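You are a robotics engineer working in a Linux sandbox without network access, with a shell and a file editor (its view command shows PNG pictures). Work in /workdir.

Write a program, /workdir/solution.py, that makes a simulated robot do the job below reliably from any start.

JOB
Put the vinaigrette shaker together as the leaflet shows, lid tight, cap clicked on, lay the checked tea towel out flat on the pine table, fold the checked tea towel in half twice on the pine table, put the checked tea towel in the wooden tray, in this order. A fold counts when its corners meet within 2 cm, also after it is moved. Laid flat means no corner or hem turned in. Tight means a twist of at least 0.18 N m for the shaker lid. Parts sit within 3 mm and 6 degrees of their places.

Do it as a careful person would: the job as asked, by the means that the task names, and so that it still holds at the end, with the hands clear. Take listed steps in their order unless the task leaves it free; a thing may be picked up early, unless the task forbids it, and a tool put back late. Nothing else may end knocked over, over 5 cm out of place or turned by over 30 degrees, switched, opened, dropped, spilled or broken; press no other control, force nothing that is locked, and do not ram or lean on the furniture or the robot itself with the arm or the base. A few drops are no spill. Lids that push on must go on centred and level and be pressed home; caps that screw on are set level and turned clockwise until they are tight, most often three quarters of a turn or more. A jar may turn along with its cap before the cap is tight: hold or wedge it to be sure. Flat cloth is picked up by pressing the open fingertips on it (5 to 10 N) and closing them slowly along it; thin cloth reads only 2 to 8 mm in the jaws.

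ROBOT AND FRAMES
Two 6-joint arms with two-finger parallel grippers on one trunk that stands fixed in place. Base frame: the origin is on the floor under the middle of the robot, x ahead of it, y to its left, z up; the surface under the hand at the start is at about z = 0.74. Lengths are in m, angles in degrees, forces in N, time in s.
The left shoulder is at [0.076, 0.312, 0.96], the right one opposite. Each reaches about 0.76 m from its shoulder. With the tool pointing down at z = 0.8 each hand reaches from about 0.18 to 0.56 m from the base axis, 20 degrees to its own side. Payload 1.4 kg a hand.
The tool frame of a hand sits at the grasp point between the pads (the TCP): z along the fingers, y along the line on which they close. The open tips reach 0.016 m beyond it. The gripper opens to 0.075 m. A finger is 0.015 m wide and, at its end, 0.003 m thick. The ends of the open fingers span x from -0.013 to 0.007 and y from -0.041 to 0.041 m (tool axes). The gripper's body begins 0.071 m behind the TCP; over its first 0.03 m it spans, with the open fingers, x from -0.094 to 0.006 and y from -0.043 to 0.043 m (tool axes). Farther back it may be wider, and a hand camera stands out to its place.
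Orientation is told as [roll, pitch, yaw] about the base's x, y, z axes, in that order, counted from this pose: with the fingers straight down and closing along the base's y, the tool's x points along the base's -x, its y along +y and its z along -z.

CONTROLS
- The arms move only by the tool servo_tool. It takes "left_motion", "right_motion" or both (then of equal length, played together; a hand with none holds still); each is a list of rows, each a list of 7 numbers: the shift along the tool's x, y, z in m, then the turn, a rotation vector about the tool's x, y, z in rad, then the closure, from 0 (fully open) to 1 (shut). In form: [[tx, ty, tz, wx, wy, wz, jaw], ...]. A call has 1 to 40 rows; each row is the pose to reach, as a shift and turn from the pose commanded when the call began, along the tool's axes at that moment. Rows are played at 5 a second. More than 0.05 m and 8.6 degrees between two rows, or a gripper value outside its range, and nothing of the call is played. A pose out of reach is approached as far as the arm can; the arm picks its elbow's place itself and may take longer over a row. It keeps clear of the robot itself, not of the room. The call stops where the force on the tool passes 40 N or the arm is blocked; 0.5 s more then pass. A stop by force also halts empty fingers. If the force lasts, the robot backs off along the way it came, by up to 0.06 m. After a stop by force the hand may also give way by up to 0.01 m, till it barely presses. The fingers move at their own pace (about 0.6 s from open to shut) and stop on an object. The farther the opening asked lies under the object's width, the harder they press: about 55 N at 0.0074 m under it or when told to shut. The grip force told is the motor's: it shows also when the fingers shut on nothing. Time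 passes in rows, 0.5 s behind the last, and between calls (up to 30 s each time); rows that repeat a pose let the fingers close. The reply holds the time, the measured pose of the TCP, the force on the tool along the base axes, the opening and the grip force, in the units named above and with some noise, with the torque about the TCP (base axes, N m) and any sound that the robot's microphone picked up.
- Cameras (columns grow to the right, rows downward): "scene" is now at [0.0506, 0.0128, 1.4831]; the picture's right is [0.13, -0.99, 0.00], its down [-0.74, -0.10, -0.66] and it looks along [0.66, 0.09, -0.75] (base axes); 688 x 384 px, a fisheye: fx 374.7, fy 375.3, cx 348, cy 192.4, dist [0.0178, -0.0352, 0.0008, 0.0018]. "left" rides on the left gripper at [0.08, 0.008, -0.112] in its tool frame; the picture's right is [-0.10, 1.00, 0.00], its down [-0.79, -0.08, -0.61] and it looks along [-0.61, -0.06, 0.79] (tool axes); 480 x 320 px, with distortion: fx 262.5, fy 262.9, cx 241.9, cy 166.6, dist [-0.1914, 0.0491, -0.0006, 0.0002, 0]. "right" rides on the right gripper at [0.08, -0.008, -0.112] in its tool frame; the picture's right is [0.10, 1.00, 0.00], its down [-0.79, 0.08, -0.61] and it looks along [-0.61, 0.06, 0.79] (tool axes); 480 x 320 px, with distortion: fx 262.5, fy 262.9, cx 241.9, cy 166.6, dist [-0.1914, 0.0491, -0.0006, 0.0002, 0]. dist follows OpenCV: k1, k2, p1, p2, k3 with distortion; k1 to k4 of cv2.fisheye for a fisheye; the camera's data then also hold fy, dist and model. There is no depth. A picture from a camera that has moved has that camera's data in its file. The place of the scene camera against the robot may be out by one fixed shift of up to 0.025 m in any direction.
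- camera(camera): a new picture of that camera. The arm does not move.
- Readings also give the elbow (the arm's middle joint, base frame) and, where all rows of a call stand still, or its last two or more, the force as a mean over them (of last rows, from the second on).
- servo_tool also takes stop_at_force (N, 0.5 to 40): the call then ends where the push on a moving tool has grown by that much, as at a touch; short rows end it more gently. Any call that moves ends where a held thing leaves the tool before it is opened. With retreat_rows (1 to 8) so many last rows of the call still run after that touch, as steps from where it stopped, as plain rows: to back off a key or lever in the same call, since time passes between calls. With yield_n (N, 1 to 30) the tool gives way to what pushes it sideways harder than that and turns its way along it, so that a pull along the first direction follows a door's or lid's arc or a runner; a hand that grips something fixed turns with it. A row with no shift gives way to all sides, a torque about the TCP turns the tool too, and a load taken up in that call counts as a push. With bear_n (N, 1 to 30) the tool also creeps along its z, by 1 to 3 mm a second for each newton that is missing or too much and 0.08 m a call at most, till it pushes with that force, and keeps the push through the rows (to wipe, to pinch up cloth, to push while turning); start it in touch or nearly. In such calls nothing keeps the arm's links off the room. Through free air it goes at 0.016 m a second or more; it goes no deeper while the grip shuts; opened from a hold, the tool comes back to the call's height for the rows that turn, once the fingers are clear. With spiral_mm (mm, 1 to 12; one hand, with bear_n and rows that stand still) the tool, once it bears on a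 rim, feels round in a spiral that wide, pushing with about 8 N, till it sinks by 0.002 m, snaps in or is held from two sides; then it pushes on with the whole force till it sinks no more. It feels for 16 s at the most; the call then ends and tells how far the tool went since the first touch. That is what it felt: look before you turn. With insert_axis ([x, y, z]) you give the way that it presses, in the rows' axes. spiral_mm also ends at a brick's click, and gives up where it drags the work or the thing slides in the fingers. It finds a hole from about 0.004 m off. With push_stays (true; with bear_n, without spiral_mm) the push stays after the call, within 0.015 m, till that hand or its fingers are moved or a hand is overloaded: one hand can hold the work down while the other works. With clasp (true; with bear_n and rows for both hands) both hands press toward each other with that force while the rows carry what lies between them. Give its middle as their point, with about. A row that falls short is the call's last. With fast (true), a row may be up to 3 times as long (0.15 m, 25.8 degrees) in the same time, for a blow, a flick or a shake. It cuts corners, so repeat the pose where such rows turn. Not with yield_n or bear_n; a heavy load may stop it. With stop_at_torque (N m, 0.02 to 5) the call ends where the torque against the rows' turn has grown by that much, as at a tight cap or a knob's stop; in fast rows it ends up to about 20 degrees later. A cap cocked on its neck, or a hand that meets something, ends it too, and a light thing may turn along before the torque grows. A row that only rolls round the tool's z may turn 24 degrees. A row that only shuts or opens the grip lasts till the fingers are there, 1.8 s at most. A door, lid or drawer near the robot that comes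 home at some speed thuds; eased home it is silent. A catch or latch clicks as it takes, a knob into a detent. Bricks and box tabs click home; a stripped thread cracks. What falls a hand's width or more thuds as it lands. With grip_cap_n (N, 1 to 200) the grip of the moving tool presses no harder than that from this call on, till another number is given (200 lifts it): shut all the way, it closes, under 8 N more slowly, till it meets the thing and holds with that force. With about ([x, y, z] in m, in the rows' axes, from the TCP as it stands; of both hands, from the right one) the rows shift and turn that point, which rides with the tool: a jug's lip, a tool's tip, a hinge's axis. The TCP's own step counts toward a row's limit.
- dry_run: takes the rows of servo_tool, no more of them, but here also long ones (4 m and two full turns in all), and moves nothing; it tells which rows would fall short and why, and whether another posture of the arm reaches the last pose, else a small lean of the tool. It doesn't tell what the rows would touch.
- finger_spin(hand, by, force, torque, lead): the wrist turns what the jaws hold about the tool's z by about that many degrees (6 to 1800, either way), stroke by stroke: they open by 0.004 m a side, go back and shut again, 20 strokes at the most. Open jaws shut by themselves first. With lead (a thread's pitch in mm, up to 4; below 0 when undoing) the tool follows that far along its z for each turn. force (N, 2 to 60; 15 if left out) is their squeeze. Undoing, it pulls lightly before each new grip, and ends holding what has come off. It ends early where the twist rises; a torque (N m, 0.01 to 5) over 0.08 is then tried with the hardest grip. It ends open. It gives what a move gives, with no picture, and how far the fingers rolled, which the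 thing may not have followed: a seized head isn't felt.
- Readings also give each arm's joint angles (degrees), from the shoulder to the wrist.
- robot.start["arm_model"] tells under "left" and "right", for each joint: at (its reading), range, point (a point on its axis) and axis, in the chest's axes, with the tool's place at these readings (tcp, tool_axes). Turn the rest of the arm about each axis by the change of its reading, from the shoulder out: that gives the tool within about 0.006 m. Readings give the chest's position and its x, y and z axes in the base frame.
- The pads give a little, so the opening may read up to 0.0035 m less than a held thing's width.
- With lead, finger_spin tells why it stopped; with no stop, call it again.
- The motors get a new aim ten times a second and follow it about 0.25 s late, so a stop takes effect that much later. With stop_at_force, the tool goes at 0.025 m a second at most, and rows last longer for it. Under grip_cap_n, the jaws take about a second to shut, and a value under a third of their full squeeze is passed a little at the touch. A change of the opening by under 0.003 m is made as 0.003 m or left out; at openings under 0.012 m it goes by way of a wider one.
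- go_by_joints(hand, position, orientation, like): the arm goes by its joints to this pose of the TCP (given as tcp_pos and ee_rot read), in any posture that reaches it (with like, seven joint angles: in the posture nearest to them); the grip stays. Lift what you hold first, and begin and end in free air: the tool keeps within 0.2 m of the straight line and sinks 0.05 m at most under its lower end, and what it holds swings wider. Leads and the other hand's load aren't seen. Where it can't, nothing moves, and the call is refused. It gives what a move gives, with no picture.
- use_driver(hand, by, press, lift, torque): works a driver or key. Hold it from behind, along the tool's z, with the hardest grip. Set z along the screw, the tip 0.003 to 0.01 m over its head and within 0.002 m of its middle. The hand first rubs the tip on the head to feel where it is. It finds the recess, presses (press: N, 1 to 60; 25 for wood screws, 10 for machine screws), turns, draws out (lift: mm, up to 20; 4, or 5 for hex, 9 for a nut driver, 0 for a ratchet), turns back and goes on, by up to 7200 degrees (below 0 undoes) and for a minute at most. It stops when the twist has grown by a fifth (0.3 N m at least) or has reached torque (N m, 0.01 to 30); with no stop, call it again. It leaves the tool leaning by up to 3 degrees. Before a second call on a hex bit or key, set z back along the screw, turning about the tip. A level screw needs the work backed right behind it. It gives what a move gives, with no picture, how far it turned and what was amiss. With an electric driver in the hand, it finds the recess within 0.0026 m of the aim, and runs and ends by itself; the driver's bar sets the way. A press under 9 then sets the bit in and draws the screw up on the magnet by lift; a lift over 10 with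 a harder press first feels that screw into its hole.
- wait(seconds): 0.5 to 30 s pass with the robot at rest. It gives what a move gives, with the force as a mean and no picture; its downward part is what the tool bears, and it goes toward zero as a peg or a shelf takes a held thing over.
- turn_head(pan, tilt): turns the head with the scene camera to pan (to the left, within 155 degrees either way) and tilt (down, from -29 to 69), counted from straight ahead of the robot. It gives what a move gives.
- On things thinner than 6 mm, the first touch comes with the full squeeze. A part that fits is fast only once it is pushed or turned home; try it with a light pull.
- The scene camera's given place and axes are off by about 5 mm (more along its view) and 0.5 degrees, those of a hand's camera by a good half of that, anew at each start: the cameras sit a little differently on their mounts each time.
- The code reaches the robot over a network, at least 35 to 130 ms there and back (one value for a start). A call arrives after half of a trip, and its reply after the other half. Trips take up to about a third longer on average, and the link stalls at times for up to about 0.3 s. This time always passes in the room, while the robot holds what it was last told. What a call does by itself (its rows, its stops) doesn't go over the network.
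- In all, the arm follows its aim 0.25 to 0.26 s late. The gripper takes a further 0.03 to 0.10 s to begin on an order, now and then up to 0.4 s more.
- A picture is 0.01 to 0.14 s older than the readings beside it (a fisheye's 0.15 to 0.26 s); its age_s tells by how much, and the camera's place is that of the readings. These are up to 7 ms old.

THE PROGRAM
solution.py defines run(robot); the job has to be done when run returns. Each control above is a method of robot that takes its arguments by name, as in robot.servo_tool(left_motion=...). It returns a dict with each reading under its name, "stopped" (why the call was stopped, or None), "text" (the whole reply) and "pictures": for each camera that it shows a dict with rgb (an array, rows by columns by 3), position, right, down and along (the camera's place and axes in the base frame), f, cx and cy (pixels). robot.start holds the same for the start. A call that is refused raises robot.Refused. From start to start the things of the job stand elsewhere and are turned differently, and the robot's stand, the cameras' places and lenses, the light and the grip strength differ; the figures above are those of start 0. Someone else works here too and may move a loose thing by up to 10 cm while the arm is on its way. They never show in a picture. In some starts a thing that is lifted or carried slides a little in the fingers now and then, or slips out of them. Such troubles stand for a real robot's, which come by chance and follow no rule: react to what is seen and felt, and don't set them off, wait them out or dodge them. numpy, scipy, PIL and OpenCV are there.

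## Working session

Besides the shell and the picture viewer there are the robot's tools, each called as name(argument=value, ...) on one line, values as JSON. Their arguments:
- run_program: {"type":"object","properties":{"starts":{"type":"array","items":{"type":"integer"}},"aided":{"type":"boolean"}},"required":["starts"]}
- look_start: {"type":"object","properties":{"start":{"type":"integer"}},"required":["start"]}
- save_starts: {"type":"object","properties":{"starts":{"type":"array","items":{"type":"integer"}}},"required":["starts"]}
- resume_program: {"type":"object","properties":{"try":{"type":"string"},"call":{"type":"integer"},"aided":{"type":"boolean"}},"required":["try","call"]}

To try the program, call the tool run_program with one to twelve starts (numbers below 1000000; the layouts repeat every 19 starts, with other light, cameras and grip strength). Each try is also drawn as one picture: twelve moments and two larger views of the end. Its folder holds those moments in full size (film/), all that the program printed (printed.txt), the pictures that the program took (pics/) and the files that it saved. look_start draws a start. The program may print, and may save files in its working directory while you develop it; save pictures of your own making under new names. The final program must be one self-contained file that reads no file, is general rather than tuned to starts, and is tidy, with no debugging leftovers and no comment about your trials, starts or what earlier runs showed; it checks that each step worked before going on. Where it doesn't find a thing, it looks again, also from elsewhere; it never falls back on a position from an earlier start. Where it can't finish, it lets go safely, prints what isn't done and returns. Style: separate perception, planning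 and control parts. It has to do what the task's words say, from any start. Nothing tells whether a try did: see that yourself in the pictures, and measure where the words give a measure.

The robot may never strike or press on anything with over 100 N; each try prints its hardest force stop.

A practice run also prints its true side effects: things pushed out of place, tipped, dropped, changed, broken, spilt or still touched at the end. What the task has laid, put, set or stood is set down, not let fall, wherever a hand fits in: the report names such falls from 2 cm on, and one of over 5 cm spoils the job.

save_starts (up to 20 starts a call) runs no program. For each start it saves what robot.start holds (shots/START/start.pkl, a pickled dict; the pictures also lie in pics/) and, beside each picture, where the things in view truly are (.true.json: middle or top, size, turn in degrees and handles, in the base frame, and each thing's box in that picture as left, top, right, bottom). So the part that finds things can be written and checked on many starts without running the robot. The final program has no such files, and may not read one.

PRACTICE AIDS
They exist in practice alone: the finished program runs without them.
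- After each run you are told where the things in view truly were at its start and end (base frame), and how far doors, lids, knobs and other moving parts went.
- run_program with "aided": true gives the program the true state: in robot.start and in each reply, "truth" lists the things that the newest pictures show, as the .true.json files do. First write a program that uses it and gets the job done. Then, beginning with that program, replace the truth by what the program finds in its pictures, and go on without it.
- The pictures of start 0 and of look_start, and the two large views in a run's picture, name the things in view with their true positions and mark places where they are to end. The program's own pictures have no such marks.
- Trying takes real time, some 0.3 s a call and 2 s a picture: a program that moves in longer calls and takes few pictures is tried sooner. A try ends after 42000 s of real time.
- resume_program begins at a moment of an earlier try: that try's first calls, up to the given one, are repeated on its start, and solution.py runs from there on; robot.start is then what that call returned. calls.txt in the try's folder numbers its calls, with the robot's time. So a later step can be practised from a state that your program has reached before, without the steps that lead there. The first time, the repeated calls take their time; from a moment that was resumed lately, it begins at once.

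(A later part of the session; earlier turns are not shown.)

```bash
cd /workdir/dev; cat src/52_shaker.py; cat dbg.py; cat x14.py
```

```text
def holds(arm, kind):
    return 1.6 * kind.radius - 0.003 < arm.opening < 2 * kind.radius + 0.004


class PartHandler:
    """Finds, carries and sets down the shaker's parts with the left hand."""

    def __init__(self, rig, layout, views):
        self.rig, self.arm, self.layout = rig, rig.left, layout
        self.parts = find_parts((BOTTLE, STRAINER, LID, CAP), views, layout)
        self.held = None

    def room(self, *without):
        return Room(self.layout, [part for kind, part in self.parts.items() if kind not in without])

    def shot(self):
        return Cues(self.rig.look(self.arm), self.layout)

    def shots_of(self, part):
        shots = []
        for pose in close_viewpoints(self.arm, part, self.room()):
            self.rig.travel(self.arm, pose, hold=3, gap=WIDEST)
            shots.append(self.shot())
        return shots

    def search(self, kind):
        """Looks for a part all over the table, then from other places."""
        views = []
        for wide in (False, True):
            for pose in search_viewpoints(self.arm, self.layout.board, wide):
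                self.rig.travel(self.arm, pose, hold=3)
                views.append(self.rig.look(self.arm))
            park(self.rig, self.arm)
            views.append(self.rig.look())
            others = [part for part in self.parts.values() if part.pose.p[2] < TABLE + 0.05]
            found = find_parts([kind], views, self.layout, others)
            if found:
                return found[kind]
        raise Trouble(f"the {kind.name} is not to be found")

    def locate(self, kind):
        """Measures a loose part from close by, and searches for it if it is not where it was."""
        for _ in range(3):
            part = self.parts.pop(kind, None) or self.search(kind)
            part, support = fit_either_way(part, self.shots_of(part), self.layout.board)
            trace("located", kind.name, support, part.middle, part.tilt, verdict(part))  #DBG
            if support > kind.doubt:
                self.parts[kind] = part
                return part
        raise Trouble(f"the {kind.name} cannot be made out")

    def grasp(self, kind, pose):
        """Takes hold of a part with the tool at this pose, after a last look at it."""
        rig, arm, part = self.rig, self.arm, self.parts[kind]
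        if pose is None:
            raise Trouble(f"there is no way to take the {kind.name}")
        rig.travel(arm, pose.raised(0.04), hold=3, gap=gap_for(kind))
        spread = vec(4, 4, 4 if part.tilt > 60 else 2 if kind is SHAKER else 0.5, 1, 1)
        seen, support = fit_part(part, [self.shot()], spread, (8, 5, 3, 2))
        shift = at_height(seen.middle - part.middle, 0)
        trace("last look", support, (seen.middle - part.middle) * 1000)  #DBG
        if support < 0.7 * kind.doubt or norm(shift) > 0.01:
            raise Trouble(f"the {kind.name} is no longer where it was")
        pose = pose.shifted(shift)
        rig.straight({arm: pose.raised(0.006)}, pace=0.012)
        rig.settle({arm: pose.raised(0.006)}, within=0.0025)
        rig.straight({arm: pose}, least=3)
        grip = arm.pose.inverse().then(part.pose.shifted(shift))
        rig.grip([arm], 0, hold=7, grip_cap_n=GRASPS[kind].force)
        trace("gripped", arm.opening, (arm.pose.p - pose.p) * 1000)  #DBG
        if not holds(arm, kind):
            self.let_go(kind)
            raise Trouble(f"the {kind.name} is not in the fingers as it should be")
        self.held = Part(kind, centred(grip, kind))
        del self.parts[kind]

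    def pick(self, kind, pose):
        self.grasp(kind, pose)
        self.rig.straight({self.arm: self.arm.target.raised(0.04)}, pace=0.012)

    def in_hand(self, hand=None):
        return Part(self.held.kind, (hand or self.arm.pose).then(self.held.pose))

    def measure_held(self, shot):
        """Brings the place of the held part in the fingers up to date."""
        part = self.in_hand(shot.view.hand)
        seen, support = fit_held(part, shot)
        trace("held", support, shot.view.hand.to_local(seen.middle) * 1000, angle_between(seen.axis, part.axis), verdict(seen))  #DBG
        if support > 0.7 * part.kind.doubt:
            self.held = Part(part.kind, shot.view.hand.inverse().then(seen.pose))

    def carry(self, goal, target=None, roll=None):
        """Brings the held part over its goal, which lies on the part `target` if one is given.

        Looks at both there and returns the tool's pose that sets it down.
        """
        kind, room = self.held.kind, self.room(target.kind) if target else self.room()
        for rise in (0.06 if target else 0.03, None):
            pose = plan_placing(self.arm, self.held.pose, goal, room, roll)
            if pose is None:
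                raise Trouble(f"there is no way to set the {kind.name} down")
            if rise is None:
                return pose
            roll = self.arm.joints_for(pose)[5]
            self.rig.travel(self.arm, overhead(self.arm, pose, pose.p[2] + rise), hold=3)
            shot = self.shot()
            self.measure_held(shot)
            if target:
                shot.hide(self.in_hand(shot.view.hand))
                seen, support = fit_part(target, [shot], vec(3, 3, 0.3, 0.1, 0.1), (8, 5, 3, 2))
                shift = at_height(seen.middle - target.middle, 0)
                trace("target", support, shift * 1000, verdict(seen))  #DBG
                if support < 0.6 * target.kind.doubt or norm(shift) > 0.01:
                    raise Trouble(f"the {target.kind.name} is no longer where it was")
                goal = Part(kind, goal.pose.shifted(shift))

    def lower(self, pose, force, above=0.012):
        """Goes down through a pose till the tool bears on something. Returns its height over the pose."""
        rig, arm = self.rig, self.arm
        rig.straight({arm: pose.raised(above)}, pace=0.012)
        rig.settle({arm: pose.raised(above)})
        for height in np.arange(above - 0.004, -0.02, -0.004):
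            rig.straight({arm: pose.raised(height)}, pace=0.004, free=False)
            if arm.force[2] > force:
                break
        trace("lowered", (arm.pose.p - pose.p) * 1000, arm.force)  #DBG
        return arm.pose.p[2] - pose.p[2]

    def push(self, force):
        """Presses straight down from where the tool bears."""
        arm = self.arm
        here = arm.target.raised(arm.pose.p[2] - arm.target.p[2]) if not arm.load.any() else arm.target
        self.rig.follow({arm: [here]}, push=-UP * force, least=4)
        trace("pushed", (arm.pose.p - here.p) * 1000, arm.force)  #DBG

    def slip_on(self, pose, above):
        """Lowers the held part over a neck; where it catches on the rim, tries a little aside."""
        for ahead, aside in ((0, 0), (1, 0), (-1, 0), (0, 1), (0, -1)):
            shift = at_height(pose.R @ vec(ahead, aside, 0), 0) * 0.0025
            if self.lower(pose.shifted(shift), 5, above) < 0.006:
                return
        raise Trouble(f"the {self.held.kind.name} catches on the rim")

    def let_go(self, kind):
        rig, arm = self.rig, self.arm
        if self.held:
            self.parts[kind], self.held = self.in_hand(), None
        rig.relax(arm)
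        rig.grip([arm], gap_for(kind), rows=3)
        rig.straight({arm: leant_into_reach(arm, arm.target.backed(0.03).raised(0.015), 1) or arm.target}, pace=0.012)

    def put(self, goal):
        """Sets the held part down on the table or the board."""
        self.lower(self.carry(goal), 4)
        self.let_go(goal.kind)
        self.parts[goal.kind] = goal


class ShakerJob(PartHandler):
    """Assembles the shaker; the right hand holds the bottle for the last twist."""

    TIGHT = 0.28

    def steps(self):
        return [("stand the bottle up", self.stand_bottle), ("put the strainer in", self.insert_strainer),
                ("put the lid on", self.start_lid), ("tighten the lid", self.tighten_lid),
                ("click the cap on", self.fit_cap)]

    def free_hands(self):
        """Sets down whatever is held, so that a step can be begun again."""
        rig, arm = self.rig, self.arm
        if rig.right.gap < WIDEST:
            self.release_bottle()
        if self.held and holds(arm, self.held.kind):
            rig.travel(arm, overhead(arm, arm.target))
            self.put(standing(self.held.kind, plan_site(arm, self.room(), self.in_hand())))
        self.held = None
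        rig.grip([arm], WIDEST)
        rig.travel(arm, parking(arm))

    def stand_bottle(self):
        bottle = self.locate(BOTTLE)
        room = self.room(BOTTLE)
        site = plan_site(self.arm, room, bottle)
        if bottle.tilt > 60 and plan_raising(self.arm, bottle, site, room) is None:
            grasp, pose = plan_relaying(self.arm, bottle, site, room) or (None, None)
            self.pick(BOTTLE, grasp)
            self.rig.travel(self.arm, pose.raised(0.03))
            self.lower(pose, 4)
            self.let_go(BOTTLE)
            bottle = self.locate(BOTTLE)
        if bottle.tilt > 5 or norm(bottle.pose.p - site) > 0.02:
            self.pick(BOTTLE, plan_raising(self.arm, bottle, site, room) if bottle.tilt > 60
                      else plan_grasp(self.arm, bottle, room))
            self.put(standing(BOTTLE, site))

    def base(self, kind):
        """The bottle with what is on it so far, freshly measured."""
        base = self.locate(kind)
        if base.tilt > 5:
            raise Trouble(f"the {kind.name} does not stand")
        return base

    def join(self, base, part, whole):
        """Takes note that a part has become one with its base."""
        del self.parts[base.kind], self.parts[part.kind]
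        self.parts[whole] = standing(whole, at_height(part.pose.p, base.pose.p[2]))

    def bring(self, seat, target, roll=None):
        """Fetches a part and returns the tool's pose that seats it, with the part held over that."""
        part = self.locate(seat.kind)
        self.pick(seat.kind, plan_grasp(self.arm, part, self.room(seat.kind)))
        return self.carry(seat, target, roll)

    def inspect(self, seat):
        """The part that was fitted to this seat, with how far it lies off: sideways and upward."""
        self.parts.pop(seat.kind, None)
        part, support = fit_part(seat, self.shots_of(seat), vec(6, 6, 5, 10, 10))
        offset = part.middle - seat.middle
        trace("inspected", seat.kind.name, support, offset * 1000, part.tilt, verdict(part))  #DBG
        if support < 0.85 * seat.kind.doubt:
            raise Trouble(f"the {seat.kind.name} is not on the shaker")
        self.parts[seat.kind] = part
        return part, norm(offset[:2]), offset[2]

    def press(self, part, force, gap):
        """Presses a fitted part with the fingertips, one of them on its higher side."""
        arm = self.arm
        out = arm.outward(part.top)
        yaw = out + wrap(bearing(part.axis) + 90 - out, 180) * (part.tilt > 3)
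        pose = reaching(arm, part.top, yaw).backed(0.016)
        self.rig.travel(arm, pose.raised(0.025), gap=gap, grip_cap_n=10)
        self.lower(pose, 4)
        self.push(force)
        self.rig.relax(arm)
        self.rig.straight({arm: pose.raised(0.03)}, pace=0.012)

    def press_home(self, seat, forces, gap):
        for force in (*forces, None):
            part, aside, above = self.inspect(seat)
            if aside < 0.004 and above < 0.0018 and part.tilt < 5:
                return part
            if force is None or aside > 0.01:
                raise Trouble(f"the {seat.kind.name} does not go home")
            self.press(part, force, gap)

    def insert_strainer(self):
        bottle = self.base(BOTTLE)
        seat = standing(STRAINER, bottle.at(STRAINER_SEAT))
        self.lower(self.bring(seat, bottle), 5, above=0.017)
        self.let_go(STRAINER)
        self.join(bottle, self.press_home(seat, (14, 20, 25), 0.026), OPEN_SHAKER)

    def run_down(self):
        """One stroke of the held lid, pressed so that the bottle does not turn along."""
        rig, arm = self.rig, self.arm
        self.push(18)
        z0 = arm.pose.p[2]  #DBG
        rig.follow({arm: screwing(arm, self.in_hand(arm.target).middle, 2 * STROKE) or [arm.target]}, push=-UP * 18)
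        trace("stroke", (arm.pose.p[2] - z0) * 1000, arm.q[5], arm.force, arm.torque)  #DBG
        self.let_go(self.held.kind)

    def start_lid(self):
        bottle = self.base(OPEN_SHAKER)
        seat = standing(LID, bottle.at(LID_SEAT + 1.5 * THREAD_PITCH))
        self.slip_on(self.bring(seat, bottle, -STROKE), 0.024)
        self.run_down()
        lid, _, above = self.inspect(seat)
        if above > 0.003 or lid.tilt > 6:
            raise Trouble("the lid sits cocked")
        self.join(bottle, lid, SHAKER)

    def take_by_lid(self):
        point = self.base(SHAKER).at(GRASPS[SHAKER].height + 0.002)
        self.grasp(SHAKER, screwing_grasp(self.arm, point))

    def tighten_lid(self):
        """Runs the lid down, then lifts the shaker to where the right hand can hold the bottle."""
        rig, left, right = self.rig, self.rig.left, self.rig.right
        self.take_by_lid()
        self.run_down()
        self.take_by_lid()
        rig.straight({left: left.target.raised(0.04)}, pace=0.012)
        rig.travel(left, screwing_grasp(left, MEETING))
        hold = bottle_hold(right, self.in_hand())
        rig.follow({right: [hold.backed(0.07).raised(0.06), hold.backed(0.07)]}, gap=WIDEST)
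        rig.straight({right: hold}, pace=0.015)
        rig.grip([right], 0, hold=7, grip_cap_n=40)
        trace("holding", right.opening, right.force, left.force, left.torque, right.torque)  #DBG
        if not holds(right, BOTTLE):
            raise Trouble("the right hand has not got hold of the bottle")
        tight = any(self.twist(regrip) for regrip in (False, True, True))
        self.release_bottle()
        self.put(standing(SHAKER, plan_stand(left, self.room())))
        if not tight:
            raise Trouble("the lid does not come tight")

    def twist(self, regrip):
        """Turns the lid in small steps against the right hand. Tells whether both felt it come tight."""
        rig, left, right = self.rig, self.rig.left, self.rig.right
        if regrip:
            rig.grip([left], WIDEST, rows=2)
            rig.follow({left: screwing(left, self.in_hand(left.target).middle, -STROKE - left.q[5])})
            rig.grip([left], 0, hold=7)
        idle = np.array([left.torque[2], -right.torque[2]])
        while poses := screwing(left, self.in_hand(left.target).middle, 5):
            rig.follow({left: poses}, free=False)
            twist = np.array([left.torque[2], -right.torque[2]]) - idle
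            trace("twist", left.q[5], twist, level=1 if twist.max() > 0.15 else 2)  #DBG
            if twist.min() > self.TIGHT:
                rig.follow({left: screwing(left, self.in_hand(left.target).middle, -4)}, free=False)
                return True
        return False

    def release_bottle(self):
        rig, right = self.rig, self.rig.right
        rig.grip([right], WIDEST, rows=3)
        rig.straight({right: right.target.backed(0.07)}, pace=0.015)
        rig.follow({right: [right.target.raised(0.06), parking(right)]})

    def fit_cap(self):
        shaker = self.base(SHAKER)
        seat = standing(CAP, shaker.at(CAP_SEAT))
        self.slip_on(self.bring(seat, shaker), 0.02)
        self.rig.sounds.clear()
        for force in (12, 18, 24, 30):
            clicked = self.clicked()
            self.push(force)
            if clicked:
                break
        self.let_go(CAP)
        cap, aside, above = self.inspect(seat)
        if aside < 0.004 and not self.clicked():
            self.press(cap, 33, 0.0)
            cap, aside, above = self.inspect(seat)
        if aside > 0.004 or above > 0.003 and not self.clicked():
            raise Trouble("the cap does not go home")
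        self.join(shaker, cap, SHAKER)

    def clicked(self):
        return any("snap" in sound or "click" in sound for sound in self.rig.sounds)

import pickle, time, zlib, base64, traceback
np.set_printoptions(precision=3, suppress=True, linewidth=200)
LOG = {'calls': [], 'views': [], 'lines': [], 'states': {}, 'data': []}
TRUTH = {}
CALL0 = [0]
def ncall(): return CALL0[0] + len(LOG['calls'])
def trace(*a, level=1):
    s = f'[{ncall()}] ' + ' '.join(f'{x:.4g}' if isinstance(x, (float, np.floating)) else str(x).replace('np.float64', '') for x in a)
    LOG['lines'].append(s)
    if level == 0: print(s)
    if level == 2 and a[0] != 'settle': LOG['lines'].pop()
def trace_view(v): v.call = ncall(); v.truth = dict(TRUTH); LOG['views'].append(v)
def keep(name, *a): LOG['data'].append((ncall(), name, a))
KNOWN = {h + x for h in ('left', 'right') for x in ['_tcp_pos', '_ee_rot', '_force', '_torque', '_opening', '_grip_force', '_joint angles', '_elbow', '_mean force', " joints allow a turn about the tool's z of"]} | {'time', 'chest position', 'chest axes', 'head pan, tilt'}
class Spy:
    def __init__(s, robot):
        s.robot = robot; s.start = robot.start; s.Refused = robot.Refused; s.note(robot.start); s.t0 = time.time()
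    def note(s, r):
        for t in r.get('truth') or []: TRUTH[t['name']] = t
    def __getattr__(s, name):
        def f(**a):
            r = getattr(s.robot, name)(**a); s.note(r)
            LOG['calls'].append((name, a, {k: v for k, v in r.items() if k != 'pictures'}))
            extra = [l for l in r['text'].split('\n') if l.split(':')[0] not in KNOWN and not l.startswith('stops so far')]
            if extra and name != 'camera': trace('   >', ' | '.join(extra)[:300])
            return r
        return f
def plain(o):
    if isinstance(o, Kind): return ("@kind", o.name)
    if isinstance(o, (Pose, View, Slab, Arm, Chain)) or hasattr(o, '__dataclass_fields__') or type(o).__name__ in ('Scene', 'World', 'Layout'):
        return ('@', type(o).__name__, {k: plain(v) for k, v in o.__dict__.items()})
    if isinstance(o, dict): return {plain(k) if isinstance(k, Kind) else k: plain(v) for k, v in o.items()}
    if isinstance(o, list): return [plain(v) for v in o]
    if isinstance(o, tuple): return tuple(plain(v) for v in o)
    return o
def unplain(o):
    if isinstance(o, tuple) and len(o) == 2 and isinstance(o[0], str) and o[0] == "@kind": return KINDS[o[1]]
    if isinstance(o, tuple) and len(o) == 3 and isinstance(o[0], str) and o[0] == '@':
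        x = object.__new__(globals()[o[1]]); x.__dict__.update({k: unplain(v) for k, v in o[2].items()}); return x
    if isinstance(o, dict): return {unplain(k): unplain(v) for k, v in o.items()}
    if isinstance(o, list): return [unplain(v) for v in o]
    if isinstance(o, tuple): return tuple(unplain(v) for v in o)
    return o
def checkpoint(name, rig, extra=None):
    LOG['states'][name] = (ncall(), pickle.dumps(plain((rig.arms, rig.scene_error, extra)))); trace('checkpoint', name)
def restore(robot, blob):
    n, s = pickle.loads(zlib.decompress(base64.b64decode(blob))); CALL0[0] = n
    rig = object.__new__(Rig); rig.robot = robot; rig.sounds = []
    rig.arms, rig.scene_error, extra = unplain(pickle.loads(s)); rig.left, rig.right = rig.arms; RIG[0] = rig
    return rig, extra
def save_log(robot):
    open('trace.txt', 'w').write('\n'.join(LOG['lines']) + '\n')
    pickle.dump(plain(LOG), open('log.pkl', 'wb')); print('real', round(time.time() - robot.t0), 'calls', ncall())
def debug_run(robot, body):
    robot = Spy(robot)
    try: body(robot)
    except Exception: trace(traceback.format_exc()[-350:], level=0)
    finally: save_log(robot)
def load_log(name): return unplain(pickle.load(open(f'/workdir/runs/{name}/log.pkl', 'rb')))

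TNAMES = {'shaker': 'shaker lid', 'bottle with the strainer': 'strainer insert', 'bottle': 'vinaigrette shaker', 'strainer': 'strainer insert', 'lid': 'shaker lid', 'cap': 'spout cap'}
def verdict(part):
    t = TRUTH.get(TNAMES[part.kind.name])
    return '' if not t else f"err {(((part.at(0.122) if part.kind is SHAKER else part.at(0.119) if part.kind is OPEN_SHAKER else part.middle) - t['centre']) * 1000).round(1)} t{part.tilt:.0f}/{t['tilt']}"
def truths(*names):
    return ' '.join(f"{n}{TRUTH[TNAMES[n]]['centre']}t{TRUTH[TNAMES[n]]['tilt']}y{TRUTH[TNAMES[n]]['yaw']:.0f}" for n in names or list(TNAMES)[2:] if TNAMES[n] in TRUTH)
KINDS = {k.name: k for k in (BOTTLE, STRAINER, LID, CAP, SHAKER, OPEN_SHAKER)}
def towel_truth(corner=None):
    t = TRUTH.get('checked tea towel')
    if not t: return ''
    c = np.array(t['own_corners'])
    if corner is None: return f"open {t['lies_open']} top {t['top_z']} " + ' '.join(str(x) for x in c)
    k = norm((c - corner.tip)[:, :2]).argmin()
    return f'c{k} err {((corner.tip - c[k]) * 1000).round(0)}'
def towel_held(arm):
    RIG[0].look(arm); t = TRUTH.get('checked tea towel')
    if not t: return ''
    d = np.array(t['own_corners']) - arm.pose.to_base(TIPS); k = norm(d).argmin()
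    return f'holds c{k} at {(d[k] * 1000).round(0)}'
RIG = [None]
def shaker_first(robot):
    rig=Rig(robot); layout,views=calibrate(rig); job=ShakerJob(rig,layout,views)
    checkpoint('cal',rig,(layout,job.parts))
    for k,(name,step) in enumerate(job.steps()):
        for tries in range(3):
            try: step(); break
            except Trouble as t:
                trace('TROUBLE',name,t,level=0); job.free_hands()
        else: break
    park(rig); rig.look(); trace(truths()); checkpoint('done',rig,(layout,job.parts))
    return rig,layout,job.parts
def gaps():
    c=np.array(TRUTH['checked tea towel']['own_corners']); return 'sides',(norm(c-np.roll(c,-1,0))*1000).round(0),'diag',(norm(c[:2]-c[2:])*1000).round(0)
def box(job):
    cloth=job.survey(); (cx,cy),(w,h),a=cv2.minAreaRect(cloth.contour.astype(np.float32))
    if w<h: w,h,a=h,w,a+90
    return Slab(vec(cx,cy),wrap(a-90,180)+90,(w,h))
def across(job,arm,point,yaw,inward,gap):
    for s in (0,0.006,0.012,0.018,0.024,0.03):
        pose=plan_pinch(arm,point+heading(inward)*s,[(0,yaw),(0,yaw+180)],job.room,gap)
        if pose: break
    trace('across',s); job.pinch(arm,pose,inward,gap)
def fold1(job):
    rig=job.rig; S=job.spread; cloth=job.survey(); trace('laid',towel_truth(),*gaps(),level=0); near={}; far={}
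    for arm in rig.arms:
        for d,u in ((near,-1),(far,1)):
            g=Corner(S.at(u*S.size[0]/2,arm.side*S.size[1]/2),heading(S.yaw-arm.side*(90+45*u)))
            c=cloth.corner_near(g,0.07) or cloth.tip_toward(-g.inward); c.inward=g.inward
            d[arm]=c
    for arm in rig.arms:
        for d,facing in ((near,False),(far,True)):
            try: d[arm]=replace(job.find_corner(arm,d[arm],facing),inward=d[arm].inward)
            except Trouble as t: trace(t)
        job.pinch_corner(arm,far[arm],True)
    checkpoint('far',rig,(job.layout,job.parts,S,near,far,list(job.grips.values())))
    job.carry({arm:[(p,None) for p in arch(at_height(far[arm].tip+INSET*far[arm].inward,TABLE+0.015),at_height(near[arm].tip+INSET*near[arm].inward,TABLE+0.015))] for arm in rig.arms},pace=0.02)
    rig.look(); trace(towel_truth(),[fingertips(a)-near[a].tip for a in rig.arms])
    job.release(*rig.arms); job.withdraw()
def fold2(job,variant):
    R=job.rig.right; B=box(job); trace('fold1',towel_truth(),*gaps(),B,level=0); checkpoint('fold1',job.rig,(job.layout,job.parts,job.spread)); l=B.size[0]/2
    if variant==0:
        across(job,R,B.at(-l+0.008,0),B.yaw-90,B.yaw,0.05)
        job.carry({R:[(p,None) for p in arch(B.at(-l+0.012,0,TABLE+0.02),B.at(l-0.012,0,TABLE+0.02))]},pace=0.02)
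    else:
        across(job,R,B.at(0,0),B.yaw-90,B.yaw,0.06); way=laying(l)
        job.carry({R:[(B.at(0,0,way[0][1]+0.02),None),(B.at(0.17,0,way[0][1]+0.02),None)]},pace=0.018,hold=5); job.rig.look(); trace('hang',towel_truth())
        job.carry({R:[(B.at(0.17-d*1.2,0,z),None) for d,z in way[1:]]+[(B.at(-0.16,0,TABLE+0.012),None)]},pace=0.02)
    job.rig.look(); trace(towel_truth()); job.release(R); job.withdraw(R)
def stow(job,variant,end):
    """end: +1 the left end, -1 the right one"""
    R=job.rig.right; B=box(job); trace('fold2',towel_truth(),*gaps(),B,level=0); checkpoint('fold2',job.rig,(job.layout,job.parts,job.spread)); l=B.size[0]; T=job.layout.tray
    across(job,R,B.at(end*(l/2-0.01),0),B.yaw-90,B.yaw+90+90*end,0.055); way=laying(l)
    d=1 if variant==0 else -1; stop=d*(l/2-0.012); start=-d*(0.135 if variant==0 else 0.2); top=way[0][1]+0.04; inward=T.yaw+90+90*d
    job.carry({R:[(B.at(end*l*0.1,0,TABLE+l*0.8),None),(B.at(-end*l*0.2,0,top),None),(T.at(start,0,top),inward)]},pace=0.018,hold=5); job.rig.look(); trace('hang',towel_truth())
    s=abs(stop-start)/l/1.04
    job.carry({R:[(T.at(start+d*a*s,0,z+0.008),None) for a,z in way[1:]]+[(T.at(stop,0,TABLE+0.018),None)]},pace=0.018)
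    job.rig.look(); trace(towel_truth()); job.release(R,gap=0.035); job.withdraw(R); job.survey(); trace('stowed',towel_truth(),*gaps(),level=0)
def body(robot):
    rig,layout,parts=shaker_first(robot); job=TowelJob(rig,layout,parts.values()); job.parts=parts; L,R=rig.arms
    for tries in range(3):
        try:
            job.take_ends(); job.take_flaps(*job.lay_doubled(0.46)); job.take_hem(*job.lay_doubled(0.52)); job.lay_from_hem(); break
        except Trouble as t:
            trace('TROUBLE',t,level=0)
            if job.grips: job.put_down(*job.grips)
            job.withdraw()
    checkpoint('laid',rig,(layout,parts,job.spread))
    k=int(np.asarray(robot.start['pictures']['scene']['rgb']).sum())%4; trace('variant',k,level=0)
    fold1(job); fold2(job,min(k,1))
    stow(job,*[(1,-1),(1,-1),(0,-1),(0,1)][k])
```

```bash
cd /workdir/dev; cat xg.py; cat fake.py fk.py; cat d5.py; ls ../runs | tail -20
```

```text
def C(): return np.array(TRUTH['checked tea towel']['own_corners'])
def mm(v): return (np.asarray(v)*1000).round(0).astype(int).tolist()
def corner_guess(S,u,side): return Corner(S.at(u*S.size[0]/2,side*S.size[1]/2),heading(S.yaw-side*(90+45*u)))
def peek(job,arm,point,yaw):
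    job.rig.travel(arm,holding(arm,at_height(point,0.81)+heading(yaw)*0.01,yaw),height=0.81,hold=3,gap=WIDEST); return job.rig.look(arm)
def fold1(job,inset,turn,land,height,drag=0.04):
    rig=job.rig; S=job.spread; cloth=job.survey(); far={}; near={}; c0=C()
    for arm in rig.arms:
        for d,u in ((near,-1),(far,1)):
            g=corner_guess(S,u,arm.side); d[arm]=replace(cloth.corner_near(g,0.07) or cloth.tip_toward(-g.inward),inward=g.inward)
    for arm in rig.arms:
        far[arm]=replace(job.find_corner(arm,far[arm],True),inward=far[arm].inward)
        job.pinch_corner(arm,far[arm],True,inset[arm.side<0]); trace('moved',mm(C()-c0),'open',arm.opening,towel_held(arm),level=0); c0=C()
        if arm.side>0: job.carry({arm:[(arm.target.to_base(TIPS)+vec(0,-0.02,0),None)]},pace=0.01)
    ends={arm:near[arm].tip+heading(S.yaw)*drag+near[arm].inward*land[arm.side<0] for arm in rig.arms}
    half=S.size[0]/2-0.02
    def at(arm,angle):
        start=arm_start[arm]; share=min(angle/60,1); side=(ends[arm]-start)@heading(S.yaw+90)*(1-share)
        return at_height(ends[arm]+heading(S.yaw)*half*(1+heading(angle)[0])-heading(S.yaw+90)*side,TABLE+0.004+0.95*half*heading(angle)[1])
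    arm_start={arm:arm.target.to_base(TIPS) for arm in rig.arms}
    inward=lambda arm,a: S.yaw-arm.side*(135-turn[arm.side<0]*np.clip((a-45)/90,0,1))
    job.carry({arm:[(at(arm,a),inward(arm,a)) for a in (45,60,75,90,105,120,135,150)] for arm in rig.arms},pace=0.02,hold=3)
    for arm in rig.arms:
        guess=replace(near[arm],tip=near[arm].tip+heading(S.yaw)*drag); v=rig.look(arm)
        k=1 if arm.side>0 else 0; ends[arm]=at_height(C()[k],TABLE)+near[arm].inward*land[arm.side<0]
    rig.look(); c0=C()
    job.carry({arm:[(at_height(ends[arm],TABLE+height[arm.side<0]),None)] for arm in rig.arms},pace=0.012,hold=3)
    rig.look(); c=C(); trace('landed tips',[mm(fingertips(a)-c[k]) for a,k in zip(rig.arms,(1,0))],'corners',mm(c[2]-c[1]),mm(c[3]-c[0]),'tail moved',mm(c[:2]-c0[:2]),level=0)
    trace([a.force for a in rig.arms],[a.opening for a in rig.arms],level=0); job.release(*rig.arms); rig.look(); c=C(); trace('released',mm(c[2]-c[1]),mm(c[3]-c[0]),mm(c[:2]-c0[:2]),level=0)
    for arm,k in zip(rig.arms,(1,0)): peek(job,arm,c[k],-45*arm.side)
    job.withdraw(); job.survey(); checkpoint('fold1',rig,(job.layout,job.parts,S))
def slide_tray(job):
    rig=job.rig; R=rig.right; T=job.layout.tray; p=T.at(0,-T.size[1]/2+0.003,TABLE+0.012); pose=tips_at(p,tool_axes(T.yaw))
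    rig.travel(R,pose.raised(0.04),gap=0.04); rig.settle({R:pose.raised(0.04)},within=0.003); rig.straight({R:pose},pace=0.01); rig.grip([R],0,rows=4,hold=5,grip_cap_n=25); f=R.force
    rig.straight({R:pose.shifted(vec(0.02,0,0))},pace=0.005,free=False); rig.look(); trace('tray',R.opening,f,R.force,mm(R.pose.p-pose.p),TRUTH.get('wooden tray'),level=0)
    rig.straight({R:pose},pace=0.005,free=False); rig.grip([R],0.04,rows=3); rig.straight({R:pose.raised(0.05)})
def resume(robot):
    rig,(layout,parts,spread)=restore(robot,BLOB); job=TowelJob(rig,layout,parts.values()); job.parts=parts; job.spread=spread; return job
"""A kinematic stand-in that replays one scene picture, to catch plain errors in motion code."""
from env import *
class FakeRig(Rig):
    def __init__(s,run,cp='cal'):
        s.L=load_log(run); st=unplain(pickle.loads(s.L['states'][cp][1])); s.arms,s.scene_error,s.extra=st; s.left,s.right=s.arms; s.sounds=[]; s.rows=0; sol_dev.RIG[0]=s; s.views=[]; s.room=None; s.worst=1
    def _servo(s,arms,motions,options):
        s.rows+=len(next(iter(motions.values())))
        for a in arms: a.q=a.goal.copy(); a.opening=max(a.gap,0.002); a.force=-a.load*1.2
        return False
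    def play(s,tracks,**o):
        if s.room:
            for a,steps in tracks.items():
                for st in steps:
                    P=a.chain.true_pose(st.q,a.errors); c=s.room.distance(P.to_base(gripper_points(st.gap)))
                    if c<0.008: print('  close',a.name,P.p,round(c,3))
        return Rig.play(s,tracks,**o)
    def look(s,arm=None): return s.view
from fake import *
src=open('/tmp/x.py').read(); exec(src)
rig=FakeRig(sys.argv[1],sys.argv[2]); layout,parts,spread=rig.extra; job=TowelJob(rig,layout,parts.values()); job.parts=parts; job.spread=spread; rig.room=job.room
n=rig.L['states'][sys.argv[2]][0]; rig.view=[v for v in rig.L['views'] if v.fisheye and v.call<=n+1][-1]; sol_dev.TRUTH.update(rig.view.truth)
resume=lambda r: job
if len(sys.argv)>3: exec(sys.argv[3])
body(None); print('rows',rig.rows)
from d4 import *
from scipy.optimize import least_squares
_,body=pickle.load(open('/tmp/dry.pkl','rb')); ch={'left':cl,'right':cr}
X=np.array([balls(ch[a],q)*(1,ch[a].base[1]/0.3,1) for w,l in body for a,q in w.items()]); lab=np.array([l for w,l in body])
def boxd(p,front,half,lo,hi):
    d=np.stack([p[...,0]-front,abs(p[...,1])-half,np.maximum(p[...,2]-hi,lo-p[...,2])],-1); return norm(np.maximum(d,0))+np.minimum(d.max(-1),0)
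def g(x): return (np.minimum(boxd(X,x[0],x[1],0,x[2]),boxd(X,x[3],x[4],0,x[5]))-RAD).min(1)
x0=np.array([0.135,0.5,0.89,0.05,0.1,1.5])
r=least_squares(lambda x:np.r_[np.where(lab==1,np.maximum(g(x)+0.001,0),np.maximum(0.001-g(x),0))/0.004,(x-x0)/0.1],x0,loss='soft_l1',x_scale=0.01); print(r.x); G=g(r.x)
print('hit',np.percentile(G[lab==1],[0,10,50,90,95,99]),'free',np.percentile(G[lab==0],[1,10,25]))
d=np.stack([boxd(X,r.x[0],r.x[1],0,r.x[2]),boxd(X,r.x[3],r.x[4],0,r.x[5])],1)-RAD
print(np.bincount(d[lab==1].reshape(-1,28).argmin(1),minlength=28).reshape(2,14))
for k in np.argsort(-G*(lab==1))[:8]: print(round(G[k],3),X[k,9],X[k,-1])
print([ (round(X[k,-1,2],2),round(X[k,-1,1],2),round(X[k,:,0].min(),2)) for k in np.flatnonzero(lab==1) if X[k,-1,2]>0.93])
029_start24
029_start26
030_start57
030_start58
030_start59
030_start60
030_start61
030_start62
030_start63
030_start66
030_start67
030_start73
031_start62
032_start62
033_start62
034_start62
035_start62
036_start62
037_start62
038_start62
```

View /workdir/start0/pics/000_scene.png

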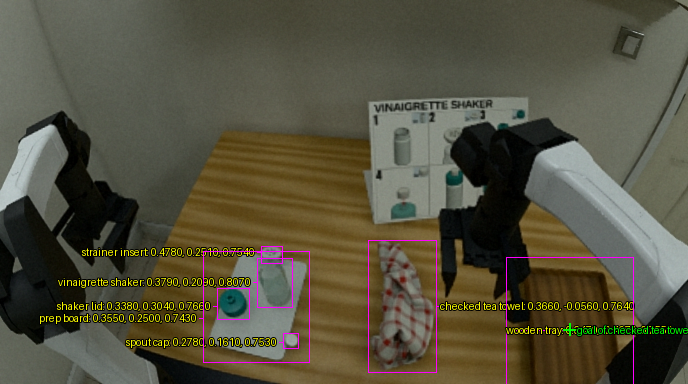

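```bash
cd /workdir; ls runs/035_start62 runs/035_start62/film; cat runs/035_start62/printed.txt; cat dev/v9.py; python3 - <<'E'
import json,glob
f=sorted(glob.glob('/workdir/shots/*/pics/*scene*.true.json'))
print(len(f)); d=json.load(open(f[0])); 
for t in (d if isinstance(d,list) else d.get('things',d)): print(t)
E
```

```text
runs/035_start62:
calls.txt
film
film.png
log.pkl
pics
printed.txt
solution.py
trace.txt

runs/035_start62/film:
00_797s.png
01_801s.png
02_801s.png
03_845s.png
04_849s.png
05_849s.png
06_854s.png
07_854s.png
08_866s.png
09_866s.png
10_866s.png
11_877s.png
[389] pressed [([-3, 1, -9], (6.89), -93), ([0, 2, 7], (13.6), 87)]
[394] pinched [0.0024, 0.0018]
[399] laid c2-c1 [9, 3, 7] c3-c0 [13, 4, -3] c1-c0 [-3, 497, -5] max 500 open 0.47
[404] fold1 c2-c1 [13, 3, 9] c3-c0 [13, 4, -3] c1-c0 [21, 494, -5] max 498 open 0.5
[407] racks, **options)
           ~~~~~~~~~^^^^^^^^^^^^^^^^^^^
  File "solution.py", line 1619, in play
    if self._servo(list(batch), motions, options):
       ~~~~~~~~~~~^^^^^^^^^^^^^^^^^^^^^^^^^^^^^^^
  File "solution.py", line 1638, in _servo
    raise Trouble(f"the arm was stopped: {stopped}")
<run_path>.Trouble: the arm was stopped: out of reach

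real 144 calls 407
from env import *
import sys
def mark(v):
    im=np.ascontiguousarray(v.rgb).copy(); t=v.truth.get('checked tea towel')
    for k,c in enumerate(t['own_corners'] if t else []):
        p=v.project(np.array(c)).astype(int); cv2.circle(im,tuple(map(int,p)),2,(0,0,255),-1); cv2.putText(im,str(k),(int(p[0])+4,int(p[1])-4),0,0.45,(0,0,255),1)
    return im
if __name__=='__main__':
    ims=[]
    for a in sys.argv[1].split(','):
        r,lo,hi=a.split(':'); L=load_log(r); vs=[v for v in L['views'] if int(lo)<=v.call<=int(hi) and (not v.fisheye or len(sys.argv)>4)]; print([v.call for v in vs])
        ims+=[mark(v)[50:370,150:630] if v.fisheye else mark(v) for v in vs]
    show(ims,int(sys.argv[2]),float(sys.argv[3]))
19
{'name': 'vinaigrette shaker', 'centre': [0.379, 0.209, 0.807], 'size': [0.056, 0.056, 0.12], 'yaw': 16.0, 'tilt': 0, 'foot_top_z': [0.747, 0.867], 'box': [257, 258, 292, 307]}
{'name': 'strainer insert', 'centre': [0.478, 0.251, 0.754], 'size': [0.049, 0.049, 0.014], 'yaw': 120.0, 'tilt': 22, 'foot_top_z': [0.734, 0.773], 'box': [261, 246, 282, 263]}
{'name': 'shaker lid', 'centre': [0.338, 0.304, 0.766], 'size': [0.059, 0.059, 0.038], 'yaw': -9.0, 'tilt': 0, 'foot_top_z': [0.747, 0.785], 'box': [217, 288, 249, 319]}
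{'name': 'spout cap', 'centre': [0.278, 0.161, 0.753], 'size': [0.027, 0.027, 0.017], 'yaw': -159.0, 'tilt': 23, 'foot_top_z': [0.738, 0.768], 'box': [283, 333, 298, 348]}
{'name': 'checked tea towel', 'centre': [0.366, -0.056, 0.764], 'corners': [[0.241, -0.029, 0.741], [0.28, -0.111, 0.742], [0.547, -0.044, 0.758], [0.552, 0.005, 0.744]], 'top_z': 0.83, 'own_corners': [[0.399, -0.111, 0.741], [0.241, -0.029, 0.741], [0.31, -0.112, 0.751], [0.552, -0.01, 0.741]], 'lies_open': 0.16, 'box': [368, 240, 436, 372]}
{'name': 'pine table', 'top': [0.535, -0.1, 0.74], 'size': [1.29, 0.79], 'yaw': -90.0}
{'name': 'linen tray', 'top': [0.347, -0.467, 0.745], 'size': [0.223, 0.293], 'yaw': -91.0}
{'name': 'prep board', 'centre': [0.355, 0.25, 0.743], 'size': [0.17, 0.24, 0.007], 'yaw': -92.0, 'tilt': 0, 'foot_top_z': [0.74, 0.747], 'box': [203, 251, 309, 362]}
{'name': 'wooden tray', 'centre': [0.347, -0.467, 0.755], 'size': [0.235, 0.305, 0.03], 'yaw': -91.0, 'tilt': 0, 'foot_top_z': [0.74, 0.77], 'box': [506, 257, 633, 409]}
```

```bash
cd /workdir/dev; ls /tmp/pairs.pkl /tmp/dry.pkl; cp /tmp/pairs.pkl /tmp/dry.pkl /workdir/dev/ ; python3 d4.py; cat env.py; python3 - <<'E'
from fake import *
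import glob
for r in sorted(glob.glob('/workdir/runs/030_*')):
    L=load_log(r.split('/')[-1]); st=unplain(pickle.loads(L['states']['cal'][1])); lay=st[2][0]
    S=plan_spread(lay); paper=WORKTOP.points(0)[lay.leaflet]
    print(r[-8:],'tray',lay.tray.centre,round(lay.tray.yaw),'board',lay.board.centre,round(lay.board.yaw),lay.board.corners()[:,1].min().round(3),'spread',S.centre,S.yaw,'leaf',paper[:,0].min().round(3),paper[:,1].min().round(2),paper[:,1].max().round(2))
E
```

```text
/tmp/dry.pkl
/tmp/pairs.pkl
hit [-0.003  0.012  0.032  0.088] free [-0.035 -0.007  0.002]
[ 0.25 -0.15] [ 0.56 -0.15] [(np.float64(0.054), (-180, 0), (15, 32)), (np.float64(0.036), (-180, 0), (15, 16))]
[ 0.25 -0.05] [ 0.56 -0.05] [(np.float64(0.068), (-180, 0), (15, 32)), (np.float64(0.059), (-180, 0), (15, 24))]
[0.25 0.02] [0.56 0.02] [(np.float64(0.074), (-180, 0), (15, 40)), (np.float64(0.072), (-180, 0), (15, 32))]
[ 0.25 -0.2 ] [ 0.48 -0.2 ] []
[ 0.25 -0.1 ] [ 0.48 -0.1 ] [(np.float64(0.033), (-180, 0), (0, 0)), (np.float64(0.033), (-180, 0), (0, 0))]
[0.25 0.  ] [0.48 0.  ] [(np.float64(0.015), (-165, 16), (15, 16))]
[0.25 0.1 ] [0.48 0.1 ] [(np.float64(0.007), (-165, 8), (15, 32))]
[ 0.28 -0.15] [ 0.42 -0.15] [(np.float64(0.011), (-165, -8), (0, -16))]
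[ 0.28 -0.05] [ 0.42 -0.05] [(np.float64(0.008), (0, 16), (-15, -8))]
[0.28 0.02] [0.42 0.02] [(np.float64(0.009), (0, 16), (0, 16))]
[ 0.36 -0.13] [ 0.36 -0.27] [(np.float64(0.12), (-105, 40), (-90, -40)), (np.float64(0.03), (-90, 16), (-75, -16))]
[ 0.36 -0.09] [ 0.36 -0.31] [(np.float64(0.192), (-105, 40), (-90, -40)), (np.float64(0.026), (-105, 0), (-75, 0))]
[ 0.28 -0.12] [ 0.44 -0.28] [(np.float64(0.18), (-60, 40), (-60, -32)), (np.float64(0.036), (-45, 0), (-45, 0))]
[ 0.31 -0.15] [ 0.41 -0.25] [(np.float64(0.125), (-45, 40), (-60, -40)), (np.float64(0.033), (-45, 8), (-60, -24))]
[0.36 0.07] [ 0.36 -0.07] [(np.float64(0.144), (90, -40), (-75, -40)), (np.float64(0.033), (-90, 0), (-75, -32))]
[0.36 0.11] [ 0.36 -0.11] [(np.float64(0.201), (-90, 40), (-90, -40)), (np.float64(0.03), (-90, 0), (-90, 0))]
[0.28 0.08] [ 0.44 -0.08] [(np.float64(0.2), (-60, 40), (-60, -40)), (np.float64(0.036), (-45, 0), (-45, 0))]
[0.31 0.05] [ 0.41 -0.05] [(np.float64(0.129), (-45, 40), (-60, -40)), (np.float64(0.033), (-45, 0), (-45, -32))]
import sys; sys.path.insert(0,'/workdir/dev')
import build, mont, glob, json
open('/tmp/sol_dev.py','w').write(build.source(True)); sys.path.insert(0,'/tmp')
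from sol_dev import *
import sol_dev
def show(ims,cols=2,scale=1.0,out='/workdir/view/a.png'): mont.mont([np.ascontiguousarray(i) for i in ims],out,cols,scale)
_start57 tray [ 0.343 -0.47 ] -1 board [0.354 0.25 ] -3 0.16 spread [ 0.387 -0.08 ] 0 leaf 0.616 -0.42 0.06
_start58 tray [ 0.322 -0.436] -9 board [0.402 0.265] -7 0.167 spread [ 0.412 -0.055] -6 leaf 0.652 -0.4 0.07
_start59 tray [ 0.317 -0.364] -7 board [0.358 0.297] -3 0.206 spread [0.412 0.01 ] -6 leaf 0.676 -0.24 0.22
_start60 tray [ 0.352 -0.471] 0 board [0.353 0.252] 0 0.166 spread [ 0.387 -0.085] 0 leaf 0.624 -0.32 0.15
_start61 tray [ 0.341 -0.468] 1 board [0.353 0.249] 0 0.164 spread [ 0.387 -0.08 ] 0 leaf 0.6 -0.31 0.16
_start62 tray [ 0.333 -0.434] -8 board [0.358 0.293] -4 0.199 spread [ 0.404 -0.045] -4 leaf 0.66 -0.19 0.27
_start63 tray [ 0.391 -0.454] 72 board [0.344 0.279] -7 0.18 spread [ 0.395 -0.01 ] -2 leaf 0.604 -0.41 0.08
_start66 tray [ 0.323 -0.369] -1 board [0.353 0.337] -7 0.238 spread [0.387 0.015] 0 leaf 0.628 -0.25 0.23
_start67 tray [ 0.372 -0.448] -86 board [0.353 0.246] 0 0.161 spread [ 0.387 -0.025] 0 leaf 0.628 -0.38 0.1
_start73 tray [ 0.327 -0.544] 10 board [0.352 0.149] -1 0.062 spread [ 0.387 -0.14 ] 0 leaf 0.6 -0.4 0.09
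```

```bash
cd /workdir/dev; python3 - <<'E'
import json,glob
for k in range(19):
    d=json.load(open(glob.glob(f'/workdir/shots/{k}/pics/*scene*.true.json')[0])); d={t['name']:t for t in d}
    t=d.get('wooden tray'); b=d.get('prep board'); p=d.get('pine table'); print(k,t and (t['centre'],t['size'],t['yaw']),b and (b['centre'],b['yaw']),p['top'],p['yaw'],[n for n in d if n not in ('vinaigrette shaker','strainer insert','shaker lid','spout cap','checked tea towel','pine table','linen tray','prep board','wooden tray')])
E
for s in 63 67; do grep -h "tray\|calibrated" ../runs/030_start$s/trace.txt | head -3; done; python3 - <<'E'
from fake import *
ims=[]
for s in (63,67):
    L=load_log(f'030_start{s}'); v=L['views'][0]; print(v.truth.get('wooden tray')); st=unplain(pickle.loads(L['states']['cal'][1])); lay=st[2][0]
    im=np.ascontiguousarray(v.rgb).copy(); cv2.polylines(im,[v.project(np.c_[lay.tray.corners(),[0.77]*4]).astype(np.int32)],True,(0,255,0)); ims.append(im)
show(ims,2,1.0)
E
```

```text
[3] tray 0.7752
[33] calibrated [-0.1  0.4  0.6  0.7  1.7 -1.   6.  -4.7  3.7  3.  -1.6  1.9 -0.6  0.4 -0.   0.4  0.5 -0.2 -0.5 -0.1  2.8 -2.5 -2.3  1.1 -0.9 -1.3  4.5 -0.2 -0.2 -0.3 12.8 -0.8 -4.9 -0.   0.   0.3 12.4 -1.  -0.8
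[3] tray 0.794
[33] calibrated [  0.1   0.4   0.6   0.4   0.2  -0.9   4.7  -2.    3.9  -2.9  -0.9   3.4  -0.5   0.2   0.1   0.3   0.1   0.4   1.9   0.9  -2.4  11.4  -1.5   0.5   0.   -0.5   1.9  -0.2   0.1   0.   -6.1  10.1  -5.8
{'name': 'wooden tray', 'centre': [0.353, -0.488, 0.755], 'size': [0.235, 0.305, 0.03], 'yaw': -108.0, 'tilt': 0, 'foot_top_z': [0.74, 0.77]}
{'name': 'wooden tray', 'centre': [0.348, -0.493, 0.755], 'size': [0.235, 0.305, 0.03], 'yaw': -86.0, 'tilt': 0, 'foot_top_z': [0.74, 0.77]}Traceback (most recent call last):
  File "<stdin>", line 3, in <module>
TypeError: string indices must be integers, not 'str'
```

View /workdir/view/a.png

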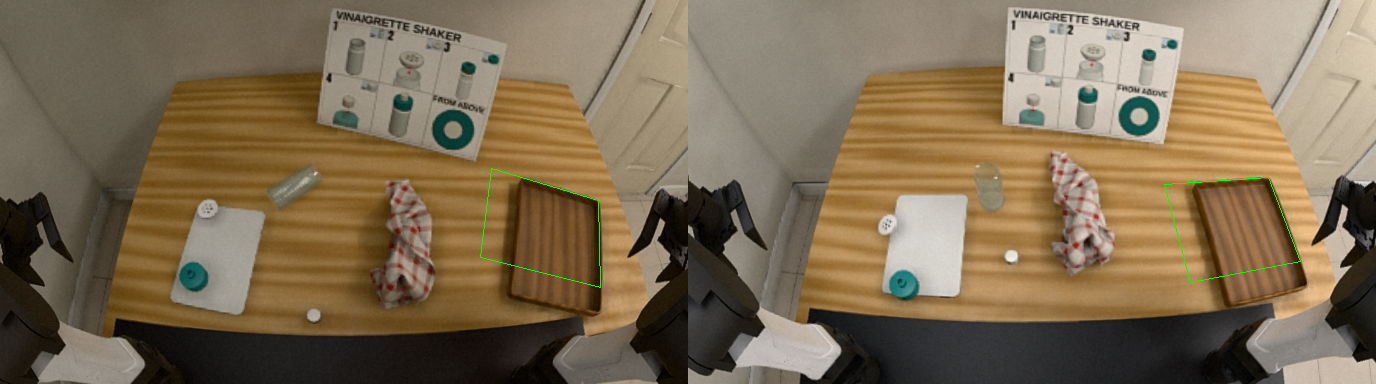

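```bash
cd /workdir/dev; cat > o1.py <<'E'
from env import *
import os
out=[]
for r in sorted(glob.glob('/workdir/runs/*/log.pkl')):
    n=r.split('/')[-2]
    try: L=load_log(n)
    except Exception as e: continue
    vs=[v for v in L.get('views',[]) if v.fisheye and v.call<6 and 'wooden tray' in v.truth]
    if vs and n.split('_')[1] not in [o[0].split('_')[1] for o in out]: out.append((n,plain(vs[0])))
pickle.dump(out,open('/workdir/dev/overviews.pkl','wb')); print([o[0] for o in out])
E
python3 o1.py; cat > o2.py <<'E'
from env import *
O=[(n,unplain(v)) for n,v in pickle.load(open('/workdir/dev/overviews.pkl','rb'))]
if __name__=='__main__':
  for n,v in O:
    t=v.truth['wooden tray']; T=find_tray(v); print(n[4:],sol_dev.LOG['lines'][-1][8:],T and (((T.centre-t['centre'][:2])*1000).round(0),round(wrap(T.yaw-t['yaw']-90,180))),round(wrap(t['yaw']+90,180)),t['centre'][:2])
E
python3 o2.py
```

```text
Traceback (most recent call last):
  File "/workdir/dev/o1.py", line 8, in <module>
    vs=[v for v in L.get('views',[]) if v.fisheye and v.call<6 and 'wooden tray' in v.truth]
                   ^^^^^
AttributeError: 'list' object has no attribute 'get'
Traceback (most recent call last):
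  File "/workdir/dev/o2.py", line 2, in <module>
    O=[(n,unplain(v)) for n,v in pickle.load(open('/workdir/dev/overviews.pkl','rb'))]
                                             ~~~~^^^^^^^^^^^^^^^^^^^^^^^^^^^^^^^^^^^
FileNotFoundError: [Errno 2] No such file or directory: '/workdir/dev/overviews.pkl'
```

```bash
cd /workdir/dev; sed -i "s/    vs=\[v for v in L.get('views',\[\])/    if not isinstance(L,dict): continue\n    vs=[v for v in L.get('views',[])/" o1.py; sed -i "s/v.fisheye and v.call<6 and 'wooden tray' in v.truth/getattr(v,'fisheye',0) and getattr(v,'call',99)<6 and 'wooden tray' in getattr(v,'truth',{})/" o1.py; python3 o1.py; python3 o2.py
```

```text
['014_start19', '014_start20', '014_start21', '014_start22', '014_start23', '014_start24', '014_start25', '014_start26', '014_start27', '014_start28', '020_start29', '020_start30', '020_start31', '020_start32', '020_start33', '020_start34', '020_start35', '020_start36', '020_start37', '022_start38', '022_start40', '022_start44', '022_start48', '027_start43', '027_start45', '027_start54', '030_start57', '030_start58', '030_start59', '030_start60', '030_start61', '030_start62', '030_start63', '030_start66', '030_start67', '030_start73']
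start19  0.955 (array([-3.,  7.]), 1) -1 [0.347, -0.467]
start20  0.8478 (array([ 3., -3.]), 2) -10 [0.325, -0.437]
start21  0.9521 (array([3., 4.]), 0) -8 [0.325, -0.364]
start22  0.9863 (array([-6.,  8.]), 0) 0 [0.35, -0.468]
start23  0.8485 (array([-1.,  4.]), 0) 0 [0.345, -0.468]
start24  0.871 (array([-4.,  5.]), 1) -9 [0.336, -0.437]
start25  0.8597 (array([-1.,  4.]), 0) -18 [0.353, -0.488]
start26  0.9064 (array([-3.,  5.]), 0) -12 [0.331, -0.417]
start27  0.8544 (array([-4.,  6.]), -1) -7 [0.34, -0.494]
start28  0.9185 (array([0., 5.]), 0) -2 [0.328, -0.369]
start29  0.9282 (array([0., 9.]), 0) 4 [0.348, -0.493]
start30  0.815 (array([-1.,  5.]), -1) -5 [0.321, -0.473]
start31  0.9124 (array([-4.,  7.]), -1) 7 [0.352, -0.455]
start32  0.8602 (array([-1.,  6.]), 1) 9 [0.329, -0.378]
start33  0.8156 (array([0., 4.]), -2) 0 [0.32, -0.508]
start34  0.8957 (array([-5.,  8.]), -1) 11 [0.357, -0.484]
start35  0.899 (array([-3.,  8.]), -2) 10 [0.335, -0.552]
start36  0.9424 (array([3., 6.]), 0) 14 [0.349, -0.45]
start37  0.8542 (array([0., 4.]), -1) 15 [0.344, -0.56]
start38  0.8115 (array([  1., -21.]), 1) -1 [0.347, -0.467]
start40  0.7958 (array([ 7., -8.]), 2) -8 [0.325, -0.364]
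start44  0.767 (array([51.,  0.]), -90) -18 [0.353, -0.488]
start48  0.809 (array([  4., -15.]), 2) 4 [0.348, -0.493]
start43  0.8211 (array([  4., -15.]), 3) -9 [0.336, -0.437]
start45  0.8146 (array([  1., -11.]), 4) -12 [0.331, -0.417]
start54  0.8551 (array([-3.,  4.]), 0) 10 [0.335, -0.552]
start57  0.7778 (array([  1., -17.]), 1) -1 [0.347, -0.467]
start58  0.907 (array([7., 5.]), 0) -10 [0.325, -0.437]
start59  0.9094 (array([3., 0.]), 2) -8 [0.325, -0.364]
start60  0.8335 (array([2., 0.]), 0) 0 [0.35, -0.468]
start61  0.7909 (array([39., 24.]), -90) 0 [0.345, -0.468]
start62  0.854 (array([ 4., -3.]), 3) -9 [0.336, -0.437]
start63  0.7648 (array([-5.,  0.]), 0) -18 [0.353, -0.488]
start66  0.9089 (array([ 8., -7.]), 0) -2 [0.328, -0.369]
start67  0.8332 (array([0., 1.]), 0) 4 [0.348, -0.493]
start73  0.8964 (array([1., 4.]), 0) 10 [0.335, -0.552]
```

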